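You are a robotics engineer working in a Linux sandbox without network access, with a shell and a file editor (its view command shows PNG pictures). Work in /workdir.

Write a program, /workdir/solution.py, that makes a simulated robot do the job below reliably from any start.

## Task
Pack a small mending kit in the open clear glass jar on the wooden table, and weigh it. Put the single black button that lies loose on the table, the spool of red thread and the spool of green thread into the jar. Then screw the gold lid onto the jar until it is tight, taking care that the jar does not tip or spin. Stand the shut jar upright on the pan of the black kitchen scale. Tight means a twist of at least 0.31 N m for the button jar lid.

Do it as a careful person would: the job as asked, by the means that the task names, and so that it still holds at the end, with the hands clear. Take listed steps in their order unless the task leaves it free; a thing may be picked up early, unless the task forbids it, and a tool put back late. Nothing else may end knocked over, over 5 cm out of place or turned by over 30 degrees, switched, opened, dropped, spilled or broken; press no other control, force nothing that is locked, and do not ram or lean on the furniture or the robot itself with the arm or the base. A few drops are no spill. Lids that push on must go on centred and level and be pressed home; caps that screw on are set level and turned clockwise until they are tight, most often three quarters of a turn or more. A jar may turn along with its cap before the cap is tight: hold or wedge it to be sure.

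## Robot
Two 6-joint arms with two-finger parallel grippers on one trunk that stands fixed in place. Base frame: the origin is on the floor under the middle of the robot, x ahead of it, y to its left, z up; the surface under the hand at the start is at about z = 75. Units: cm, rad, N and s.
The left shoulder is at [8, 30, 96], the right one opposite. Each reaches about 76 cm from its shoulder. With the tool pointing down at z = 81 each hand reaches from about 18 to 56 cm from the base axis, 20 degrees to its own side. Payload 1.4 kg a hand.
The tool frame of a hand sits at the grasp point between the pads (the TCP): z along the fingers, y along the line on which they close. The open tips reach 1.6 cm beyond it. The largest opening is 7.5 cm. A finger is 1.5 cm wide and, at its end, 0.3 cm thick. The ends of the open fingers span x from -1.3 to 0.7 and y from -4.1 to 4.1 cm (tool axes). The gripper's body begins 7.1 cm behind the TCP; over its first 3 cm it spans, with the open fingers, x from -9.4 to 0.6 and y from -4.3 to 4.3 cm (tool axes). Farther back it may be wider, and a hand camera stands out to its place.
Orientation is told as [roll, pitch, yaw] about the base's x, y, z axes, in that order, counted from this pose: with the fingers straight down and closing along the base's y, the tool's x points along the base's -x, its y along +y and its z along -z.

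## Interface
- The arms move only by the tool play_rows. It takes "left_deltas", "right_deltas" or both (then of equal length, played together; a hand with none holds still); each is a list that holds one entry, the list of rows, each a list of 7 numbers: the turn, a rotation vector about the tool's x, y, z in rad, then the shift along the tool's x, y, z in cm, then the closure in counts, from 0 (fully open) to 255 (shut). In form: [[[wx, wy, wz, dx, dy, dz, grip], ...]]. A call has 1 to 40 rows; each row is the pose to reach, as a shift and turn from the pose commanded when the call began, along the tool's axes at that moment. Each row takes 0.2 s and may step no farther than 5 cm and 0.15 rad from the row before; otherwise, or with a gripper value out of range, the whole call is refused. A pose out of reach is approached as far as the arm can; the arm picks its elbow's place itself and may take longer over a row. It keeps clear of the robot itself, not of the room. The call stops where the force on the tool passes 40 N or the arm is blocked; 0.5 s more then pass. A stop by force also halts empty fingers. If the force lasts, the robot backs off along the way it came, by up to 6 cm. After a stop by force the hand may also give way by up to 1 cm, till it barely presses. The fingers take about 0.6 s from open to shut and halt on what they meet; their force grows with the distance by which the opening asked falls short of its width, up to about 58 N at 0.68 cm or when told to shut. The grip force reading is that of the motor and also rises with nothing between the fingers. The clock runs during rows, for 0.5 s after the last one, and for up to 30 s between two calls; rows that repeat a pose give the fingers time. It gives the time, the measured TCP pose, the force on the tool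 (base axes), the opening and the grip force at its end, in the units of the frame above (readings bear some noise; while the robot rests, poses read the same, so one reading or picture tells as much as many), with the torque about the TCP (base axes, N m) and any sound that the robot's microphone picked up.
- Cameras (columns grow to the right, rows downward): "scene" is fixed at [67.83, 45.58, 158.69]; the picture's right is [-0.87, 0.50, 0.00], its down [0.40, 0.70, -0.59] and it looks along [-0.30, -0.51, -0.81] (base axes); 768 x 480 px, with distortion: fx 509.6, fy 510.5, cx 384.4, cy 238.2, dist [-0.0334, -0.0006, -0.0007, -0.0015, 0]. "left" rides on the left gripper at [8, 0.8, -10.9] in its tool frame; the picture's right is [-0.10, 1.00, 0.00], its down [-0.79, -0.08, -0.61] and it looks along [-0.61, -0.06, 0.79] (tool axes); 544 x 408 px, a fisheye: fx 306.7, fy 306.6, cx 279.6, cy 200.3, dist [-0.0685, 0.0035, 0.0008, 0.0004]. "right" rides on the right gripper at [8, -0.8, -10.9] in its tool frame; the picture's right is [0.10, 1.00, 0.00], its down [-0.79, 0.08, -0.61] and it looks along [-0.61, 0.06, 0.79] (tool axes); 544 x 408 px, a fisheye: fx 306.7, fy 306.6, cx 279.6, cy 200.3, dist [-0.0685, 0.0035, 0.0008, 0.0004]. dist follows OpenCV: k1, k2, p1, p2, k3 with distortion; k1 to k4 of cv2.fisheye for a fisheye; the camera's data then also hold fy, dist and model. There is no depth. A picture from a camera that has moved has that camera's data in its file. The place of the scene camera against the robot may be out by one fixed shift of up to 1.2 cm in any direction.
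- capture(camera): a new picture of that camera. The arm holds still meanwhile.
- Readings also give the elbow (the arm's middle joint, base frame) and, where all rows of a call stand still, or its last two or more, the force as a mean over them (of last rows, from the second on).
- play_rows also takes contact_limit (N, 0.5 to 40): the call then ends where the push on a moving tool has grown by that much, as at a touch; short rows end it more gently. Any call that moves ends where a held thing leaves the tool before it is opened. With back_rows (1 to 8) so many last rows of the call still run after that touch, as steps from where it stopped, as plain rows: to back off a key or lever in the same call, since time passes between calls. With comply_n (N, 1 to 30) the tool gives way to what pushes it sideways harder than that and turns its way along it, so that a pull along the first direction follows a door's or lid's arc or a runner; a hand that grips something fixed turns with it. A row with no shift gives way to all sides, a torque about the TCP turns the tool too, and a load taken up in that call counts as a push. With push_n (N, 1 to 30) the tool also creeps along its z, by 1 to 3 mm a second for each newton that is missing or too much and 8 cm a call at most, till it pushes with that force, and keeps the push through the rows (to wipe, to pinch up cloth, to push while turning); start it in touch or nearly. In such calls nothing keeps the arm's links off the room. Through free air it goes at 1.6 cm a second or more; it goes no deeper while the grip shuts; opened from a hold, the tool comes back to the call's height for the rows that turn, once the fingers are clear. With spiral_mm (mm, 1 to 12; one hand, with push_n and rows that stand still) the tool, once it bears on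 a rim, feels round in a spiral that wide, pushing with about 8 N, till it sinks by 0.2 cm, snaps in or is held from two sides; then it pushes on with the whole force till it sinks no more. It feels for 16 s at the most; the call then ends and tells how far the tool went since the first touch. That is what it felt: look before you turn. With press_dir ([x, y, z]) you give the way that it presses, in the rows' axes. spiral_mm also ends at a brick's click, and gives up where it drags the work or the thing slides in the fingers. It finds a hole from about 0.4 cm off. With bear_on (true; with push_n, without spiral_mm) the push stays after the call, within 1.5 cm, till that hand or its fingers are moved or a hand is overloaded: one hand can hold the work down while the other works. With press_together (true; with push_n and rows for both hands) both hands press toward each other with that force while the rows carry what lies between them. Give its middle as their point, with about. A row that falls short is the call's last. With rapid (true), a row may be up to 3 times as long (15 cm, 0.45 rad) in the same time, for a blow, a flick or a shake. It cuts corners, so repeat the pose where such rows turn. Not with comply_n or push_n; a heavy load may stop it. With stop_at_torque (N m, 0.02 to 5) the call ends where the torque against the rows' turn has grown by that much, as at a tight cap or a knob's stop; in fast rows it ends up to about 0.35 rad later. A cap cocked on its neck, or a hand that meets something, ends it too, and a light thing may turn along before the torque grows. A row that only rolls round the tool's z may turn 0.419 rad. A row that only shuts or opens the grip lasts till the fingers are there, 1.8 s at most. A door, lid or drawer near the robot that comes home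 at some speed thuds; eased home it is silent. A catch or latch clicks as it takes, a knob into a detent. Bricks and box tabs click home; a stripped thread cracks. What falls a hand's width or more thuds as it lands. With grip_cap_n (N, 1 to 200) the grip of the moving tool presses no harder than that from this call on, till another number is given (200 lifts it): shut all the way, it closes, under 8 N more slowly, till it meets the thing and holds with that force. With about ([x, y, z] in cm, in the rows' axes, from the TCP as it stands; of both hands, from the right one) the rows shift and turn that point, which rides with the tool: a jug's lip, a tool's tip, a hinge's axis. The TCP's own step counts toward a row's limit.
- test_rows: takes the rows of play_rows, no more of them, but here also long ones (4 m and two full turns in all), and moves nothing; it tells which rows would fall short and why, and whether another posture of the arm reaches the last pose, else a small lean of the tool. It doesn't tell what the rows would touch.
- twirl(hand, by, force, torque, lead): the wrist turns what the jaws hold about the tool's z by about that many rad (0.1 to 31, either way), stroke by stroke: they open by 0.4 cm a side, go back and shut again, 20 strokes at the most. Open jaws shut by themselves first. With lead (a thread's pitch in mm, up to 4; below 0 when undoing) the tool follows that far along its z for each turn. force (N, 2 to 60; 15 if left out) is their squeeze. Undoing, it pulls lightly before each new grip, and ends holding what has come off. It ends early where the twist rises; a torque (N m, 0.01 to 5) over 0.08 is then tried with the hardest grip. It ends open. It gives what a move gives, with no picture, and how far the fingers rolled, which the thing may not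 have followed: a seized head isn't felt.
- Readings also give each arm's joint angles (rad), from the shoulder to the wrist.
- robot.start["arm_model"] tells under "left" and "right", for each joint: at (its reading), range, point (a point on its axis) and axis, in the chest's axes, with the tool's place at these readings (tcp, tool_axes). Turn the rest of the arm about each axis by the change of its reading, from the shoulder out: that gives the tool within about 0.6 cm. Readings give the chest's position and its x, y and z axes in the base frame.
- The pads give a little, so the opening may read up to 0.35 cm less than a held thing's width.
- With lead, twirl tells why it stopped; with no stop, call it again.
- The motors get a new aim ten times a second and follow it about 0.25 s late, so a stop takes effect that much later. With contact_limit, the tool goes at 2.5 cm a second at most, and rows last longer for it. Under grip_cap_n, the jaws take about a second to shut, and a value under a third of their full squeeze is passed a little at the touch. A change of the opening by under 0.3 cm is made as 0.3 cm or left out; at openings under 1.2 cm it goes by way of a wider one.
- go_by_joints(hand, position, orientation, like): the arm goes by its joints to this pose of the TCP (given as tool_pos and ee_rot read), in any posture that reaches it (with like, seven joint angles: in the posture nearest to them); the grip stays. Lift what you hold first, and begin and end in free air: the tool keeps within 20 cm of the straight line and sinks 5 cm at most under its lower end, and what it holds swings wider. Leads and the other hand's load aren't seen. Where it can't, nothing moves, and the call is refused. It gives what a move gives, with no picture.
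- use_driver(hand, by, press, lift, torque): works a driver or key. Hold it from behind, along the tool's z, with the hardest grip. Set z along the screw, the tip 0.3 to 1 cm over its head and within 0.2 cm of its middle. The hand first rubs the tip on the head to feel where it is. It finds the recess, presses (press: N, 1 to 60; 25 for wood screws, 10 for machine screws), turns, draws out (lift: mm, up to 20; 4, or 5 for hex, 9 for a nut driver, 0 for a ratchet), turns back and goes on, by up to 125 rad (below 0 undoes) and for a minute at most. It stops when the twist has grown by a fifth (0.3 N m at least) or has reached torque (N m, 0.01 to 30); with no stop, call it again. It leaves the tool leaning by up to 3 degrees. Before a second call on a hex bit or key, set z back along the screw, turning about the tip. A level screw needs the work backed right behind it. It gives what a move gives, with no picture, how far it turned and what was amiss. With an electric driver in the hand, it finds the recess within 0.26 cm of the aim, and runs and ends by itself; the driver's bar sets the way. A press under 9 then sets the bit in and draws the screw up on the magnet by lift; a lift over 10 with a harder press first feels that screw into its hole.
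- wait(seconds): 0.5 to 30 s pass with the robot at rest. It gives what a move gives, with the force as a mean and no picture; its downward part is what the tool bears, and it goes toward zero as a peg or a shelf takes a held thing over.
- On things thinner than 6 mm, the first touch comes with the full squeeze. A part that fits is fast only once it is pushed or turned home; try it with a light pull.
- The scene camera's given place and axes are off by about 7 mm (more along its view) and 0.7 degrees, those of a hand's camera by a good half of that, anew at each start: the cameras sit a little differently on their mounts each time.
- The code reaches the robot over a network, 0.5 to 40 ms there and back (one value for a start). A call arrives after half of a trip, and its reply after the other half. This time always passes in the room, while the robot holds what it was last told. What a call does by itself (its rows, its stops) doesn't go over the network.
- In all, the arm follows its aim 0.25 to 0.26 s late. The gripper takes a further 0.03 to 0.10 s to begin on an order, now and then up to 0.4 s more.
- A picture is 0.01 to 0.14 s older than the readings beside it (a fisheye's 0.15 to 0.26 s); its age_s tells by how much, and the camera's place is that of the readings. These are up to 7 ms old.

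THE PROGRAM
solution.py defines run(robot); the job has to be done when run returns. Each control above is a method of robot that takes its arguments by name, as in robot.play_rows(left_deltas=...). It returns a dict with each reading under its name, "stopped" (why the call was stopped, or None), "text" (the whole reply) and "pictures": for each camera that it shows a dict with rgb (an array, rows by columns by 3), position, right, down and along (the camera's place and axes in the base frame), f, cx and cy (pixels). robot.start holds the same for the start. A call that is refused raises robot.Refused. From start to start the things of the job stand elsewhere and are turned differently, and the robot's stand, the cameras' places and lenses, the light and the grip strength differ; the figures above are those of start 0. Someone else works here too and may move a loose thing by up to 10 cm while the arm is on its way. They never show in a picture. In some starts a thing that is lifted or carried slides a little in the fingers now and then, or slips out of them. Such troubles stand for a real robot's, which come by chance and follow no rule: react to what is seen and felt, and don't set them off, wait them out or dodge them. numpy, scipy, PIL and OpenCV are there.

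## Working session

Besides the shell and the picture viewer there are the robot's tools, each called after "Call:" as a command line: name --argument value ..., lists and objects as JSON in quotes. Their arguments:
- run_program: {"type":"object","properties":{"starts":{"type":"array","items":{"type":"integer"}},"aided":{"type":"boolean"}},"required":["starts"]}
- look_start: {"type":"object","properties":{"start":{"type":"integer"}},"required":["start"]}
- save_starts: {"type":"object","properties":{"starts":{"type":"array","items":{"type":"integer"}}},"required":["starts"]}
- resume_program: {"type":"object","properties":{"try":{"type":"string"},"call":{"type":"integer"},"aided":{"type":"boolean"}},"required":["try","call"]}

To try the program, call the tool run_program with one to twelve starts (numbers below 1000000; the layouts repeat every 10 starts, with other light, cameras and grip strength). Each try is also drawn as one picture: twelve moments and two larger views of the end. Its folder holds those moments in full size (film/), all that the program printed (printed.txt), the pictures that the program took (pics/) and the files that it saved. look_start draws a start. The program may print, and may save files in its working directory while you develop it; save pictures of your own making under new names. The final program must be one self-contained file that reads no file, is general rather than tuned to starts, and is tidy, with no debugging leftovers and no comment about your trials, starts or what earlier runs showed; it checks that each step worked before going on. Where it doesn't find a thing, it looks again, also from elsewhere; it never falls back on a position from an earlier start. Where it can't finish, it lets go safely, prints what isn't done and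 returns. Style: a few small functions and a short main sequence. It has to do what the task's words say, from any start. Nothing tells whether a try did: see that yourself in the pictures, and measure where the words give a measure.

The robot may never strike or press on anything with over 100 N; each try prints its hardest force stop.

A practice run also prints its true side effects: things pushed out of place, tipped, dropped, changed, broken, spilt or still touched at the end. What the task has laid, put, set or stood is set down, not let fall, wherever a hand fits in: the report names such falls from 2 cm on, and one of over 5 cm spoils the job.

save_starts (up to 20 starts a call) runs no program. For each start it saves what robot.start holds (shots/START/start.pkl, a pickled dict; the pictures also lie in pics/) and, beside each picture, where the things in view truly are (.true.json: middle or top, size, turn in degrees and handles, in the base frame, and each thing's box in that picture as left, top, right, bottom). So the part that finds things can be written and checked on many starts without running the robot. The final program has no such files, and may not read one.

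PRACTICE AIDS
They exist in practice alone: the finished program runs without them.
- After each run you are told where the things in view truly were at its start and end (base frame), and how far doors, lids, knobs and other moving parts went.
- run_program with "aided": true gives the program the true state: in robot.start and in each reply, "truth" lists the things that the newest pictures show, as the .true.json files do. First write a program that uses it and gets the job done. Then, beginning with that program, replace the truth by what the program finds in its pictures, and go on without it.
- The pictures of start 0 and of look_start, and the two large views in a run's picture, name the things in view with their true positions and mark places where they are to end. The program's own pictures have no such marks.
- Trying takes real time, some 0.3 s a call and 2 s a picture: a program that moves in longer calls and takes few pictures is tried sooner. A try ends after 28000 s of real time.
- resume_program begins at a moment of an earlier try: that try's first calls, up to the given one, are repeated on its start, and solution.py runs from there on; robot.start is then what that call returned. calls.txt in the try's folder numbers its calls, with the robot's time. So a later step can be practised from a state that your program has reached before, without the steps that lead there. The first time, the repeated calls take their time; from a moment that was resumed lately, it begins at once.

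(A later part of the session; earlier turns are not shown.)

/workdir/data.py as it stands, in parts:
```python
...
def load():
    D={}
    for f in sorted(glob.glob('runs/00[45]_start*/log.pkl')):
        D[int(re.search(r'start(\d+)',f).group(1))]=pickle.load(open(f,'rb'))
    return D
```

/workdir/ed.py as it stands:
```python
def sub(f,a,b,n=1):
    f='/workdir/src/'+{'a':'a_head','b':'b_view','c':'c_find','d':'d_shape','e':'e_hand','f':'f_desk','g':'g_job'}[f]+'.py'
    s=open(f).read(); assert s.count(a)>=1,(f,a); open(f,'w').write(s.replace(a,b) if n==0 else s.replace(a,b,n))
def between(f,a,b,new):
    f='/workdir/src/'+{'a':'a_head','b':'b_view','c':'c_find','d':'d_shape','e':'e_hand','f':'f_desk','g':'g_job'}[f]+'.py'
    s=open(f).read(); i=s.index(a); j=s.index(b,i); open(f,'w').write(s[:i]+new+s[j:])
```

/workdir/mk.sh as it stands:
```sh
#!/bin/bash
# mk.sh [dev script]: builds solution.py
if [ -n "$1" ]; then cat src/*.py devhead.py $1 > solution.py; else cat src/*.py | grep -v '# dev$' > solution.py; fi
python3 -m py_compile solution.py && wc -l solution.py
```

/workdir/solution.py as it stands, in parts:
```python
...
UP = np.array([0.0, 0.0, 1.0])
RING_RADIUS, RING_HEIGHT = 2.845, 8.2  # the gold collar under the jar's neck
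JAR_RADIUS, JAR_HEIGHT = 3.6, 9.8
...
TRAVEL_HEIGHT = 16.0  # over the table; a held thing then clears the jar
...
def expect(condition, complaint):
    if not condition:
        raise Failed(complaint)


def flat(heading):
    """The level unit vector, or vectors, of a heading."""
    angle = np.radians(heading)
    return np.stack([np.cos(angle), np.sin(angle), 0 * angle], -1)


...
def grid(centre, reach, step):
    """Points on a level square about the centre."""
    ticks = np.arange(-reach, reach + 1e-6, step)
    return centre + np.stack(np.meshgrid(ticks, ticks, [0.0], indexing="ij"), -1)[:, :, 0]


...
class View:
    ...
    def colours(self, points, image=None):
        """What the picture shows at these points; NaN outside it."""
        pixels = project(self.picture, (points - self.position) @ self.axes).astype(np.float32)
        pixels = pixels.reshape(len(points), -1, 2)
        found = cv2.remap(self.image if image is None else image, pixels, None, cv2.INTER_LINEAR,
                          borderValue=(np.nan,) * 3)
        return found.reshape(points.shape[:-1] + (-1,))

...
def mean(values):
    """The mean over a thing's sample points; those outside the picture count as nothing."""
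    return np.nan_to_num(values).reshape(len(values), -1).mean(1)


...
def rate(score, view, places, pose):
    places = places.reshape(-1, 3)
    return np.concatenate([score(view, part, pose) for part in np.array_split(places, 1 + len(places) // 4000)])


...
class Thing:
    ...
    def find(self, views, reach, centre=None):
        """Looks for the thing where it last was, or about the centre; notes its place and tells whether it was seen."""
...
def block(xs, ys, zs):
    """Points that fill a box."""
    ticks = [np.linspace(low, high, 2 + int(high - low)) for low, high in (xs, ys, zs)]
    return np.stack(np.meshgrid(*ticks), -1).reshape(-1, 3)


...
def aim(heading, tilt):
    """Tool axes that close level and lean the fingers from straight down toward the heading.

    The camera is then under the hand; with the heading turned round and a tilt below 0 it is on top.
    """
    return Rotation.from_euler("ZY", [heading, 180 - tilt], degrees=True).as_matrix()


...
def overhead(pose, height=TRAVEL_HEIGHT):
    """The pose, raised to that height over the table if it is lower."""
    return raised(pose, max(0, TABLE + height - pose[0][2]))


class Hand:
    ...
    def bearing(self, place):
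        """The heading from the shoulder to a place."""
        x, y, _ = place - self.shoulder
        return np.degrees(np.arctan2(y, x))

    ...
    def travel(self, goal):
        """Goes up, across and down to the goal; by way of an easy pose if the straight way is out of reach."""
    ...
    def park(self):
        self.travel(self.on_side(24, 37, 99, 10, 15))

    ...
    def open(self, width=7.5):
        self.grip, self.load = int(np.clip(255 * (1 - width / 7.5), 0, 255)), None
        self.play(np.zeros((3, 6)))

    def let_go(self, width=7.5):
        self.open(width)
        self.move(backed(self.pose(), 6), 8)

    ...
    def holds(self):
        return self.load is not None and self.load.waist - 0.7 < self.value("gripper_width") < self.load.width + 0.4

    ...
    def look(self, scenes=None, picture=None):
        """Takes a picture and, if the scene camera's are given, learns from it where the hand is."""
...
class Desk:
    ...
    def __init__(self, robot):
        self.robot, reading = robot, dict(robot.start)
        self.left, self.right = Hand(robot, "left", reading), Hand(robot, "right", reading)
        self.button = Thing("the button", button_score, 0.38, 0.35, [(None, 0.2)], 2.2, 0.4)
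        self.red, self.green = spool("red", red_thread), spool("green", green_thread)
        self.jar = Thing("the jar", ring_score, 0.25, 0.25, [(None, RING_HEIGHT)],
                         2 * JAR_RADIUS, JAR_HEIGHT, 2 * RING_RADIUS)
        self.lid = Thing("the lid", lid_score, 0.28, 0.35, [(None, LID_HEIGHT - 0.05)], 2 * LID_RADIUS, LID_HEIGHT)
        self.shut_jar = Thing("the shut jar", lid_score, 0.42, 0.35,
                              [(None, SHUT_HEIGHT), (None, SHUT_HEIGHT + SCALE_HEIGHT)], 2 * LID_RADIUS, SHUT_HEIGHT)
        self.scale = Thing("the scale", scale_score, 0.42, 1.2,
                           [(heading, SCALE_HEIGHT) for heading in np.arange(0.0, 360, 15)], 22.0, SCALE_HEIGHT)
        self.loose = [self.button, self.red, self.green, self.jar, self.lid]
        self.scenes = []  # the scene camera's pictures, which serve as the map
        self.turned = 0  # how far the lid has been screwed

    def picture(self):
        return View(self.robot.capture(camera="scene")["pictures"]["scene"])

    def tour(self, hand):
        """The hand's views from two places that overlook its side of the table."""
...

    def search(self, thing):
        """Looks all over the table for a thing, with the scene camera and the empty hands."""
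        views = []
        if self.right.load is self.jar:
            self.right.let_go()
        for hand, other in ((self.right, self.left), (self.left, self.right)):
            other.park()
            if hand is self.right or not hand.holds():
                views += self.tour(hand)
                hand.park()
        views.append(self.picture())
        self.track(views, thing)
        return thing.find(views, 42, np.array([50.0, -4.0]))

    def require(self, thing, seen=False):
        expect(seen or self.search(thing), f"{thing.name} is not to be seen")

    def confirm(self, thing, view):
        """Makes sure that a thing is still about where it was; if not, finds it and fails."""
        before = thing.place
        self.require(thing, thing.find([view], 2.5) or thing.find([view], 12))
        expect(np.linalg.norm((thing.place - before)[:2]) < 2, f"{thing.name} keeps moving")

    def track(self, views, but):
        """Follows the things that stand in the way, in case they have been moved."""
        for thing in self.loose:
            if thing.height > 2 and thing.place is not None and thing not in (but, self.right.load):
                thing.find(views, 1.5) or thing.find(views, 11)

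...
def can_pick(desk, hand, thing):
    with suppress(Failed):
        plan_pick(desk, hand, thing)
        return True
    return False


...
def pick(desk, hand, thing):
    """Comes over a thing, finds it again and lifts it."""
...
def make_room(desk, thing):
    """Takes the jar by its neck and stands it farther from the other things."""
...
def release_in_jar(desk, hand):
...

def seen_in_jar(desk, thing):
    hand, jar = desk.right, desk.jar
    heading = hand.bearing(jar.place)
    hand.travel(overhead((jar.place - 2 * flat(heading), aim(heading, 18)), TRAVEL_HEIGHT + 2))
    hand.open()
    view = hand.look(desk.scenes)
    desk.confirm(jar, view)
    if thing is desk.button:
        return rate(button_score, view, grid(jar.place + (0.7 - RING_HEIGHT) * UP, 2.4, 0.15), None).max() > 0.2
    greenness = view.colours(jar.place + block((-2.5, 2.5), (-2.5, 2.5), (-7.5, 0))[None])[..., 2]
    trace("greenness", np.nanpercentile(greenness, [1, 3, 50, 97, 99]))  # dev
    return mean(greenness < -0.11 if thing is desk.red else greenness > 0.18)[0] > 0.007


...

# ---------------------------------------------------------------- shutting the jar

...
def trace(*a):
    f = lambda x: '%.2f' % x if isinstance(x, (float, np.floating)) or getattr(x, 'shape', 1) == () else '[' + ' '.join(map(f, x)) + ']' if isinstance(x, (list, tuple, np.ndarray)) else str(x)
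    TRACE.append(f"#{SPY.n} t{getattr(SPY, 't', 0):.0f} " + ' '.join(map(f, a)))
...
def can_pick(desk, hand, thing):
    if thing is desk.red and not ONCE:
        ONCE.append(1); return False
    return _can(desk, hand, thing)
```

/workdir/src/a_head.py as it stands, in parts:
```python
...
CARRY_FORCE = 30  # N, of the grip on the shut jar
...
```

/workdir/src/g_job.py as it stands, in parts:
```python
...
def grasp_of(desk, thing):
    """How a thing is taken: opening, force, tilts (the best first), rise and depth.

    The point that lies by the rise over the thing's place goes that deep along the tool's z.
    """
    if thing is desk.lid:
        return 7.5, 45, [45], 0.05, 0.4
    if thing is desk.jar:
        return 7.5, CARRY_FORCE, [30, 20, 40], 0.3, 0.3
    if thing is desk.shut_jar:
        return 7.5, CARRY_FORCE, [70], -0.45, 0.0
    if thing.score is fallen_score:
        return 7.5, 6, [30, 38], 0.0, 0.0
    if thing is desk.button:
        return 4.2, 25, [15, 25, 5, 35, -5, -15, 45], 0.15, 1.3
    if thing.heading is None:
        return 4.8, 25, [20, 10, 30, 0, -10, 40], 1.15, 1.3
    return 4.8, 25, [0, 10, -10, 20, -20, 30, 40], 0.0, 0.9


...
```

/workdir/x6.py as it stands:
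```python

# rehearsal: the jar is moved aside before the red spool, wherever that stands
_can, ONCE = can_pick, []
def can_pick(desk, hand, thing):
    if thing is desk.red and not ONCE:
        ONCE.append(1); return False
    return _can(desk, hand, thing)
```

```bash
cd /workdir && python3 tr.py '039*' 12; for s in 118 102 109; do sed -n '/STEP put the spool of red/,/STEP put the spool of green/p' runs/039_start$s/trace.txt | grep 'shut\|touch\|find the jar.*2.50' | cut -c1-80 | tr '\n' '|'; echo; done
cat > /tmp/e7.py <<'EOF'
import sys; sys.path.insert(0,'/workdir')
from ed import *
between('g','def seen_in_jar(desk, thing):','# ---------------------------------------------------------------- shutting','''def look_into_jar(desk):
    hand, jar = desk.right, desk.jar
    heading = hand.bearing(jar.place)
    hand.travel(overhead((jar.place - 2 * flat(heading), aim(heading, 18)), TRAVEL_HEIGHT + 2))
    hand.open()
    view = hand.look(desk.scenes)
    desk.confirm(jar, view)
    return view


def shows_in_jar(desk, view, thing):
    ring = desk.jar.place
    if thing is desk.button:
        return rate(button_score, view, grid(ring + (0.7 - RING_HEIGHT) * UP, 2.4, 0.15), None).max() > 0.2
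    greenness = view.colours(ring + block((-2.5, 2.5), (-2.5, 2.5), (-7.5, 0))[None])[..., 2]
    trace("greenness", np.percentile(np.nan_to_num(greenness), [1, 3, 50, 97, 99]))  # dev
    return mean(greenness < -0.11 if thing is desk.red else greenness > 0.18)[0] > 0.007


def put_in(desk, thing):
    hand = desk.right
    if not thing.taken:
        if hand.load is desk.jar or not can_pick(desk, hand, thing):
            make_room(desk, thing)
        pick(desk, hand, thing)
    carried = hand.holds()
    if carried:
        release_in_jar(desk, hand)
    if not shows_in_jar(desk, look_into_jar(desk), thing):
        trace("inside", thing.name, 0)  # dev
        if desk.search(thing):
            thing.taken = np.linalg.norm((thing.place - desk.jar.place)[:2]) < JAR_RADIUS
            expect(thing.taken, f"{thing.name} lies beside the jar")
        elif not any(shows_in_jar(desk, view, thing) for view in desk.views):
            expect(carried, f"{thing.name} slipped and is not to be seen")
            print(f"I let {thing.name} go in the jar's mouth and don't see it on the table, but can't make it out inside.")
    desk.loose.remove(thing)


''')
sub('g','''print(f"I let {thing.name} go in the jar's mouth and don't see it on the table, but can't make it out inside.")''','''print(f"I put {thing.name} into the jar and don't see it on the table, but can't make it out inside.")''')
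between('f','    def search(self, thing):','    def require(self','''    def search(self, thing):
        """Looks all over the table for a thing, with the scene camera and the empty hands."""
        self.views = []
        if self.right.load is self.jar:
            self.right.let_go()
        for hand, other in ((self.right, self.left), (self.left, self.right)):
            other.park()
            if hand is self.right or not hand.holds():
                self.views += self.tour(hand)
                hand.park()
        self.views.append(self.picture())
        self.track(self.views, thing)
        return thing.find(self.views, 42, np.array([50.0, -4.0]))

''')
sub('f','''        self.turned = 0  #''','''        self.views = []  # those of the last search
        self.turned = 0  #''')
EOF
python3 /tmp/e7.py && ./mk.sh && awk 'length>120' solution.py
```

```text
== 039_start102  lid 2.5 2.0 -0.0 0.1 0.0 -0.1 -0.1 -0.2 twist 272 -0.03 0.51 -0.54
   #45 touch right -0.62 2 [-2.80 -0.10 15.50] | #57 thud | #85 touch right 0.74 6 [-1.70 -1.60 7.60] | #106 mouth 0.48 [0.17 0.11 -0.26] | #124 find green 0.00 [29.83 -26.50 77.15] None 1 | #124 FAILED green is not where it was | #129 find green 0.08 [31.96 -22.06 76.40] 83.89 2.50 | #129 find green 0.68 [32.31 -20.39 77.15] None 12 | #129 FAILED green keeps moving | #161 find jar 0.50 [46.88 -7.02 83.20] None 2.50 | #164 !  far as arm can: row 13 (row 13: joint 4 at its end (1 is at shoulder); short by 0. | #289 find scale 0.50 [61.62 4.89 76.80] -6.11 12
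== 039_start109  lid 2.5 1.9 -0.1 -0.1 -0.2 -0.2 -0.3 -0.4 twist 268 -0.03 0.56 -0.51
   #53 thud | #57 FAILED there is no room to get at red | #254 find scale 0.68 [68.07 10.58 76.80] -4.44 12 | #263 find scale 0.63 [68.07 10.71 76.80] -4.44 12 | #276 find scale 0.62 [67.67 10.84 76.80] -2.22 12
== 039_start118  lid 2.2 2.1 -0.1 -0.2 -0.2 -0.3 -0.3 -0.4 -0.4 twist 288 -0.01 0.59 -0.52
   #102 thud | #134 touch right 0.71 6 [3.00 2.30 7.50] | #194 ! s far as arm can: row 11 (row 11: joint 4 at its end (1 is at shoulder); short by 0 | #324 find scale 0.64 [62.91 14.13 76.80] -5.00 12 | #332 find scale 0.62 [62.82 14.09 76.80] -5.56 12 | #341 ! r as arm can: row 1 (row 1: arm can't take that pose from this posture; short by 0. | #346 find scale 0.60 [62.96 14.22 76.80] -7.22 12
#110 t104 find the jar 0.85 [35.21 5.56 83.20] None 2.50|#118 t115 shut right 6.27 27.40|#134 t137 touch right 0.71 6 [3.00 2.30 7.50]|#147 t156 shut right 2.69 21.80|#152 t162 find the jar 0.74 [46.59 -2.69 83.20] None 2.50|#162 t172 find the jar 0.89 [46.61 -2.71 83.20] None 2.50|
#65 t104 find the jar 0.81 [39.78 -12.16 83.20] None 2.50|#73 t114 shut right 5.98 27.70|#85 t130 touch right 0.74 6 [-1.70 -1.60 7.60]|#98 t149 shut right 2.69 23.80|#103 t155 find the jar 0.57 [46.91 -6.97 83.20] None 2.50|#113 t165 find the jar 0.55 [46.87 -6.98 83.20] None 2.50|
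#70 t110 shut right 2.68 20.80|#75 t116 find the jar 0.66 [47.19 -1.97 83.20] None 2.50|#85 t126 find the jar 0.87 [47.19 -1.99 83.20] None 2.50|
1179 solution.py
```

```bash
cd /workdir && python3 - <<'EOF'
from ed import *
sub('g','return 7.5, CARRY_FORCE, [30, 20, 40], 0.3, 0.3','return 7.5, CARRY_FORCE, [30, 20, 40], 0.8, 0.9')
EOF
./mk.sh x6.py
```

```text
1258 solution.py
```

Call:
run_program --starts '[118,105]' --aided true

```text
start 118: the program ran to its end; ended at 449 s after 366 calls; force stops 0; side effects: none; picture: runs/040_start118/film.png
truly, at the start (base frame, cm): button middle [22.0, 7.5, 75.2], turned 132.0 degrees; button jar middle [35.1, 6.7, 79.9], turned -80.0 degrees; thread spool middle [31.7, -23.3, 77.1], turned -35.0 degrees; thread spool middle [22.4, -17.2, 77.1], turned -28.0 degrees; kitchen scale pan top [64.8, 14.8, 76.8], turned -96.0 degrees; button middle [48.7, 34.0, 76.6], turned 116.0 degrees; button middle [49.3, 32.9, 76.2], turned -69.0 degrees; button jar lid middle [36.0, 20.0, 75.7], turned -180.0 degrees; button middle [48.7, 34.0, 75.9], turned 180.0 degrees; button dish middle [50.0, 34.0, 77.1], turned -180.0 degrees; button middle [50.7, 32.9, 76.6], turned 42.0 degrees; button middle [49.3, 35.1, 76.2], turned 5.0 degrees; blank card middle [50.0, -28.0, 75.0], turned -102.0 degrees; button middle [50.7, 35.1, 76.6], turned 79.0 degrees; button middle [51.3, 34.0, 76.2], turned -32.0 degrees; glue stick middle [52.0, -40.0, 79.8], turned -180.0 degrees
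truly, at the end (base frame, cm): button jar middle [64.9, 13.9, 81.7], turned -48.0 degrees; thread spool middle [63.9, 14.4, 78.6], turned -27.0 degrees; thread spool middle [65.1, 13.3, 79.5], turned 36.0 degrees; kitchen scale pan top [64.8, 14.8, 76.8], turned -96.0 degrees; button middle [48.7, 34.0, 76.6], turned 116.0 degrees; button middle [49.3, 35.1, 76.2], turned 5.0 degrees; button dish middle [50.0, 34.0, 77.1], turned -180.0 degrees; button middle [49.3, 32.9, 76.2], turned -69.0 degrees; glue stick middle [52.0, -40.0, 79.8], turned -180.0 degrees; button middle [50.7, 35.1, 76.6], turned 79.0 degrees; button middle [50.7, 32.9, 76.6], turned 42.0 degrees; button middle [51.3, 34.0, 76.2], turned -32.0 degrees; blank card middle [50.0, -28.0, 75.0], turned -102.0 degrees; plotter pen middle [51.7, -46.4, 75.8], turned -103.0 degrees; plotter pen middle [52.9, -54.6, 75.8], turned 96.0 degrees; blank card middle [51.2, -13.5, 75.0], turned -71.0 degrees
truly, parts that move: kitchen scale tare button slides from 0 (shut) to 2 (open) mm: -0 at the start, -0 to -0 on the way, -0 at the end; label printer power button slides from 0 (shut) to 2 (open) mm: -0 at the start, -0 to -0 on the way, -0 at the end

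start 105: the program ran to its end; ended at 365 s after 262 calls; force stops 0; side effects: none; picture: runs/040_start105/film.png
truly, at the start (base frame, cm): button middle [33.3, -20.7, 75.2], turned 94.0 degrees; button jar middle [35.5, -8.7, 79.9], turned 22.0 degrees; thread spool middle [49.5, -30.0, 77.1], turned -13.0 degrees; thread spool middle [31.6, -28.4, 77.1], turned -12.0 degrees; kitchen scale pan top [74.8, 4.8, 76.8], turned -96.0 degrees; button middle [58.7, 24.0, 76.6], turned 116.0 degrees; button middle [59.3, 25.1, 76.2], turned 5.0 degrees; button jar lid middle [46.0, 10.0, 75.7], turned -180.0 degrees; button dish middle [60.0, 24.0, 77.1], turned -180.0 degrees; button middle [59.3, 22.9, 76.2], turned -69.0 degrees; button middle [60.7, 25.1, 76.6], turned 79.0 degrees; blank card middle [60.0, -38.0, 75.0], turned -102.0 degrees; button middle [60.7, 25.1, 75.9], turned -106.0 degrees; button middle [60.7, 22.9, 76.6], turned 42.0 degrees; blank card middle [61.2, -23.5, 75.0], turned -71.0 degrees; button middle [61.3, 24.0, 76.2], turned -32.0 degrees
truly, at the end (base frame, cm): button middle [72.2, 6.4, 77.4], turned 153.0 degrees; button jar middle [72.0, 6.2, 81.7], turned 49.0 degrees; thread spool middle [72.5, 4.6, 79.6], turned 124.0 degrees; thread spool middle [71.8, 6.6, 83.8], turned 46.0 degrees; kitchen scale pan top [74.8, 4.8, 76.8], turned -96.0 degrees; button middle [58.7, 24.0, 76.6], turned 116.0 degrees; button middle [59.3, 25.1, 76.2], turned 5.0 degrees; blank card middle [60.0, -38.0, 75.0], turned -102.0 degrees; button dish middle [60.0, 24.0, 77.1], turned -180.0 degrees; button middle [59.3, 22.9, 76.2], turned -69.0 degrees
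truly, parts that move: kitchen scale tare button slides from 0 (shut) to 2 (open) mm: -0 at the start, -0 to -0 on the way, -0 at the end; label printer power button slides from 0 (shut) to 2 (open) mm: -0 at the start, -0 to -0 on the way, -0 at the end
```

```bash
cd /workdir && python3 tr.py '040*' 14; for s in 118 105; do sed -n '/STEP put the spool of red/,/STEP put the spool of green/p' runs/040_start$s/trace.txt | grep 'shut\|touch' | cut -c1-80 | tr '\n' '|'; echo; done; python3 - <<'EOF'
import pickle
L=pickle.load(open('runs/040_start118/log.pkl','rb'))
last=None
for i,l in enumerate(L):
    T=l['r'].get('truth')
    if T:
        T=T['things'] if isinstance(T,dict) else T
        b=[t['centre'] for t in T if t['name']=='button' and t['centre'][1]<25]; j=[t['centre'] for t in T if t['name']=='button jar']
        if b and l['name']=='capture': last=(i,b,j)
print(last)
EOF
```

```text
== 040_start105  lid 2.7 2.2 -0.0 -0.1 -0.1 -0.2 -0.2 -0.3 twist 268 -0.00 0.57 -0.52
   #56 thud | #60 FAILED there is no room to get at red | #240 find scale 0.72 [73.53 4.71 76.80] -6.11 12 | #249 find scale 0.62 [73.53 4.76 76.80] -6.11 12 | #261 find scale 0.67 [73.49 4.62 76.80] -6.11 12
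== 040_start118  lid 2.2 2.2 0.9 2.7 2.2 0.9 2.8 2.2 0.0 -0.0 -0.1 -0.2 twist 276 0.03 0.57 -0.58
   #103 thud | #232 FAILED lid does not go onto neck | #247 FAILED lid does not go onto neck | #268 sight 0.84 [-0.05 0.75 -0.47] | #343 find scale 0.65 [62.91 14.09 76.80] -5.56 12 | #352 find scale 0.60 [62.87 14.18 76.80] -6.67 12 | #365 find scale 0.60 [63.04 14.00 76.80] -5.00 12
#119 t119 shut right 5.40 25.70|#130 t136 touch right -0.12 2 [1.00 0.60 4.00]|#143 t155 shut right 2.69 21.20|
#74 t116 shut right 2.70 21.70|
(333, [[46.2, -2.0, 75.6]], [[46.0, -2.1, 79.9]])
```

```bash
cd /workdir && ./mk.sh && rm -rf src_v6 && cp -r src src_v6 && awk 'length>120' solution.py; grep -n 'trace(\|SPY\|\.match\b\|# dev\|truth\|pickle\|open("' solution.py; sed -n '/^# -* picking up/,/^def see_lid/p' solution.py | head -215
```

```text
1179 solution.py
776:                cost += sum(ramp(np.trace(axes.T @ grasp[1]), 2.8, 3) for axes in thing.missed)
# ---------------------------------------------------------------- picking up

def grasp_of(desk, thing):
    """How a thing is taken: opening, force, tilts (the best first), rise and depth.

    The point that lies by the rise over the thing's place goes that deep along the tool's z.
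    """
    if thing is desk.lid:
        return 7.5, 45, [45], 0.05, 0.4
    if thing is desk.jar:
        return 7.5, CARRY_FORCE, [30, 20, 40], 0.8, 0.9
    if thing is desk.shut_jar:
        return 7.5, CARRY_FORCE, [70], -0.45, 0.0
    if thing.score is fallen_score:
        return 7.5, 6, [30, 38], 0.0, 0.0
    if thing is desk.button:
        return 4.2, 25, [15, 25, 5, 35, -5, -15, 45], 0.15, 1.3
    if thing.heading is None:
        return 4.8, 25, [20, 10, 30, 0, -10, 40], 1.15, 1.3
    return 4.8, 25, [0, 10, -10, 20, -20, 30, 40], 0.0, 0.9


def behind_trunk(hand, pose):
    """How far the hand's camera is behind the trunk's front, which then hides part of the table."""
    return max(0, TRUNK_FRONT - (pose[0] + pose[1] @ hand.mount)[0])


def plan_pick(desk, hand, thing):
    """The poses from which to look at a thing and in which to grasp it."""
    opening, _, tilts, rise, depth = grasp_of(desk, thing)
    options = []
    for swing in range(-110, 111, 10):
        heading = hand.bearing(thing.place) + swing
        if thing.heading is not None and abs((heading - thing.heading + 90) % 180 - 90) > 5:
            continue
        for tilt in tilts:
            grasp = backed((thing.place + rise * UP, aim(heading, tilt)), depth)
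            if thing is desk.button:  # leaning fingers reach the table with their rear corners only
                grasp = grasp[0] + max(0, tilt - 15) / 45 * flat(heading), grasp[1]
            for slant in {min(tilt, 20), min(tilt, 45)}:
                view = thing.place + max(8, 13 - thing.height) * UP, aim(heading, slant)
                view = view[0] + behind_trunk(hand, view) * flat(0), view[1]
                cost = abs(swing) / 70 + abs(tilt - tilts[0]) / 30 + max(0, slant - 20) / 20
                cost += sum(ramp(np.trace(axes.T @ grasp[1]), 2.8, 3) for axes in thing.missed)
                options.append((cost, [view, raised(grasp, 3), grasp]))
    return desk.choose(hand, options, opening, thing)


def can_pick(desk, hand, thing):
    with suppress(Failed):
        plan_pick(desk, hand, thing)
        return True
    return False


def sight_lid(hand, grasp, place):
    """Corrects a hand that leans too far to see the table, by its view of the lid, from short of the grasp."""
    hand.settle(raised(backed(grasp, 2), 1.5), 0.4)
    score, seen = pinpoint(rim_score, hand.look(), place, 1.4)
    expect(score > 0.38, "the lid is not where it was")
    hand.learn(place - seen)


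def pick(desk, hand, thing):
    """Comes over a thing, finds it again and lifts it."""
    opening, force, *_ = grasp_of(desk, thing)
    hand.travel(plan_pick(desk, hand, thing)[0])
    hand.open()
    view = hand.look(desk.scenes)
    desk.track([view], thing)
    desk.confirm(thing, view)
    if thing.score is lid_score:
        thing.place = np.append(pinpoint(rim_score, view, thing.place, 0.4)[1][:2], thing.place[2])
    grasp, before = plan_pick(desk, hand, thing)[-1], thing.place
    thing.missed.append(grasp[1])
    if thing.score is lid_score:
        hand.settle(raised(grasp, 5), 1)
        sight_lid(hand, grasp, thing.place)
    else:
        hand.open(opening)
        hand.settle(raised(grasp, 3), 0.3)
        if not behind_trunk(hand, grasp):
            seen = thing.find([hand.look(desk.scenes)], 1)
            expect(seen or thing not in (desk.red, desk.green), f"{thing.name} is not where it was")
            grasp = grasp[0] + (thing.place - before), grasp[1]
    if thing is desk.button:
        hand.settle(raised(grasp, 0.7), speed=6)
        hand.touch_down(grasp[0][2])
    else:
        hand.settle(grasp, speed=6)
    hand.shut(thing, force)
    hand.move(raised(hand.pose(), 2), 6)


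# ---------------------------------------------------------------- filling the jar

def jar_spots(desk):
    """The places at which both hands can work well on the jar."""
    return desk.jar.place * UP + block((35, 46), (-11, 5), (0, 0))


def shift_jar(desk, goal, lift):
    hand = desk.right
    hand.settle(overhead(hand.pose(), goal[0][2] - TABLE + lift), 0.5, 5)
    hand.settle(raised(goal, lift), 0.5, 8)
    hand.settle(raised(goal, 0.7), speed=4)
    hand.touch_down(goal[0][2])
    desk.jar.place = hand.load_place()
    hand.open()


def make_room(desk, thing):
    """Takes the jar by its neck and stands it farther from the other things."""
    hand, jar, spots = desk.right, desk.jar, jar_spots(desk)
    gaps = [np.linalg.norm((spots - other.place)[:, :2], axis=1) for other in desk.loose if other is not jar]
    spot = spots[np.min(gaps, 0).argmax()]
    expect(np.linalg.norm(spot - jar.place) > 3, f"there is no room to get at {thing.name}")
    if not hand.holds():
        pick(desk, hand, jar)
    shift_jar(desk, hand.bringing(spot, hand.taken_at[1]), 5)


def plan_release(desk, hand):
    """The poses from which to look at the jar and in which the held thing is in its mouth, the fingers just clear."""
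    jar, options, held, tilt = desk.jar, [], hand.held, lean(hand.taken_at[1])[1]
    if hand.load.heading is not None:  # a lying spool goes in end first
        held, tilt = held - flat(lean(hand.taken_at[1])[0]) @ hand.taken_at[1], tilt + 60
    for swing in range(-60, 61, 20):
        heading = hand.bearing(jar.place) + swing
        for other in tilt + np.arange(-20, 41, 10):
            axes = aim(heading, other)
            height = TABLE + JAR_HEIGHT + 0.4 - (gripper_parts(3)[0] @ axes[2]).min()
            release = np.append((jar.place - axes @ held)[:2], height), axes
            view = overhead((jar.place - 2 * flat(heading), aim(heading, np.clip(other, 10, 22))))
            options.append((abs(swing) / 70 + abs(other - tilt) / 15, [view, release]))
    return desk.choose(hand, options, 4, jar)


def release_in_jar(desk, hand):
    thing = hand.load
    hand.travel(plan_release(desk, hand)[0])
    desk.confirm(desk.jar, hand.look(desk.scenes))
    release, before = plan_release(desk, hand)[1], desk.jar.place
    hand.settle(raised(release, 4), 0.3)
    if thing.heading is None:
        score, place = pinpoint(ring_score, hand.look(desk.scenes), before, 0.5)
        expect(score > desk.jar.least, "the jar is not where it was")
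        release = release[0] + (place - before) * [1, 1, 0], release[1]
    hand.settle(release, speed=5)
    hand.open(thing.width + 1)
    hand.move(raised(release, 4), 10)


def look_into_jar(desk):
    hand, jar = desk.right, desk.jar
    heading = hand.bearing(jar.place)
    hand.travel(overhead((jar.place - 2 * flat(heading), aim(heading, 18)), TRAVEL_HEIGHT + 2))
    hand.open()
    view = hand.look(desk.scenes)
    desk.confirm(jar, view)
    return view


def shows_in_jar(desk, view, thing):
    ring = desk.jar.place
    if thing is desk.button:
        return rate(button_score, view, grid(ring + (0.7 - RING_HEIGHT) * UP, 2.4, 0.15), None).max() > 0.2
    greenness = view.colours(ring + block((-2.5, 2.5), (-2.5, 2.5), (-7.5, 0))[None])[..., 2]
    return mean(greenness < -0.11 if thing is desk.red else greenness > 0.18)[0] > 0.007


def put_in(desk, thing):
    hand = desk.right
    if not thing.taken:
        if hand.load is desk.jar or not can_pick(desk, hand, thing):
            make_room(desk, thing)
        pick(desk, hand, thing)
    carried = hand.holds()
    if carried:
        release_in_jar(desk, hand)
    if not shows_in_jar(desk, look_into_jar(desk), thing):
        if desk.search(thing):
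            thing.taken = np.linalg.norm((thing.place - desk.jar.place)[:2]) < JAR_RADIUS
            expect(thing.taken, f"{thing.name} lies beside the jar")
        elif not any(shows_in_jar(desk, view, thing) for view in desk.views):
            expect(carried, f"{thing.name} slipped and is not to be seen")
            print(f"I put {thing.name} into the jar and don't see it on the table, but can't make it out inside.")
    desk.loose.remove(thing)


# ---------------------------------------------------------------- shutting the jar

def side_grip(hand, ring, short=0.7, rise=0.0):
    """The pose that holds the jar from the side, low and with the camera on top, so that the lid stays free."""
    heading = hand.bearing(ring) + 70
    return ring - short * flat(heading) + (rise - 3) * UP, aim(heading + 180, -53)


def facing(desk):
    """The heading in which the left hand faces the right one across the jar."""
    return desk.right.bearing(desk.jar.place) - 110


def sight_ring(desk, scenes=None):
    score, place = pinpoint(ring_score, desk.right.look(scenes), desk.jar.place)
    expect(score > desk.jar.least, "the jar is not where it was")
    desk.jar.place = place
    desk.right.note(place)


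def hold_jar(desk):
    """Takes hold of the jar, and moves it if both hands can't work well where it stands."""
    hand, jar = desk.right, desk.jar
    hand.open()
    hand.travel(side_grip(hand, jar.place, 5, TRAVEL_HEIGHT - 5))
```

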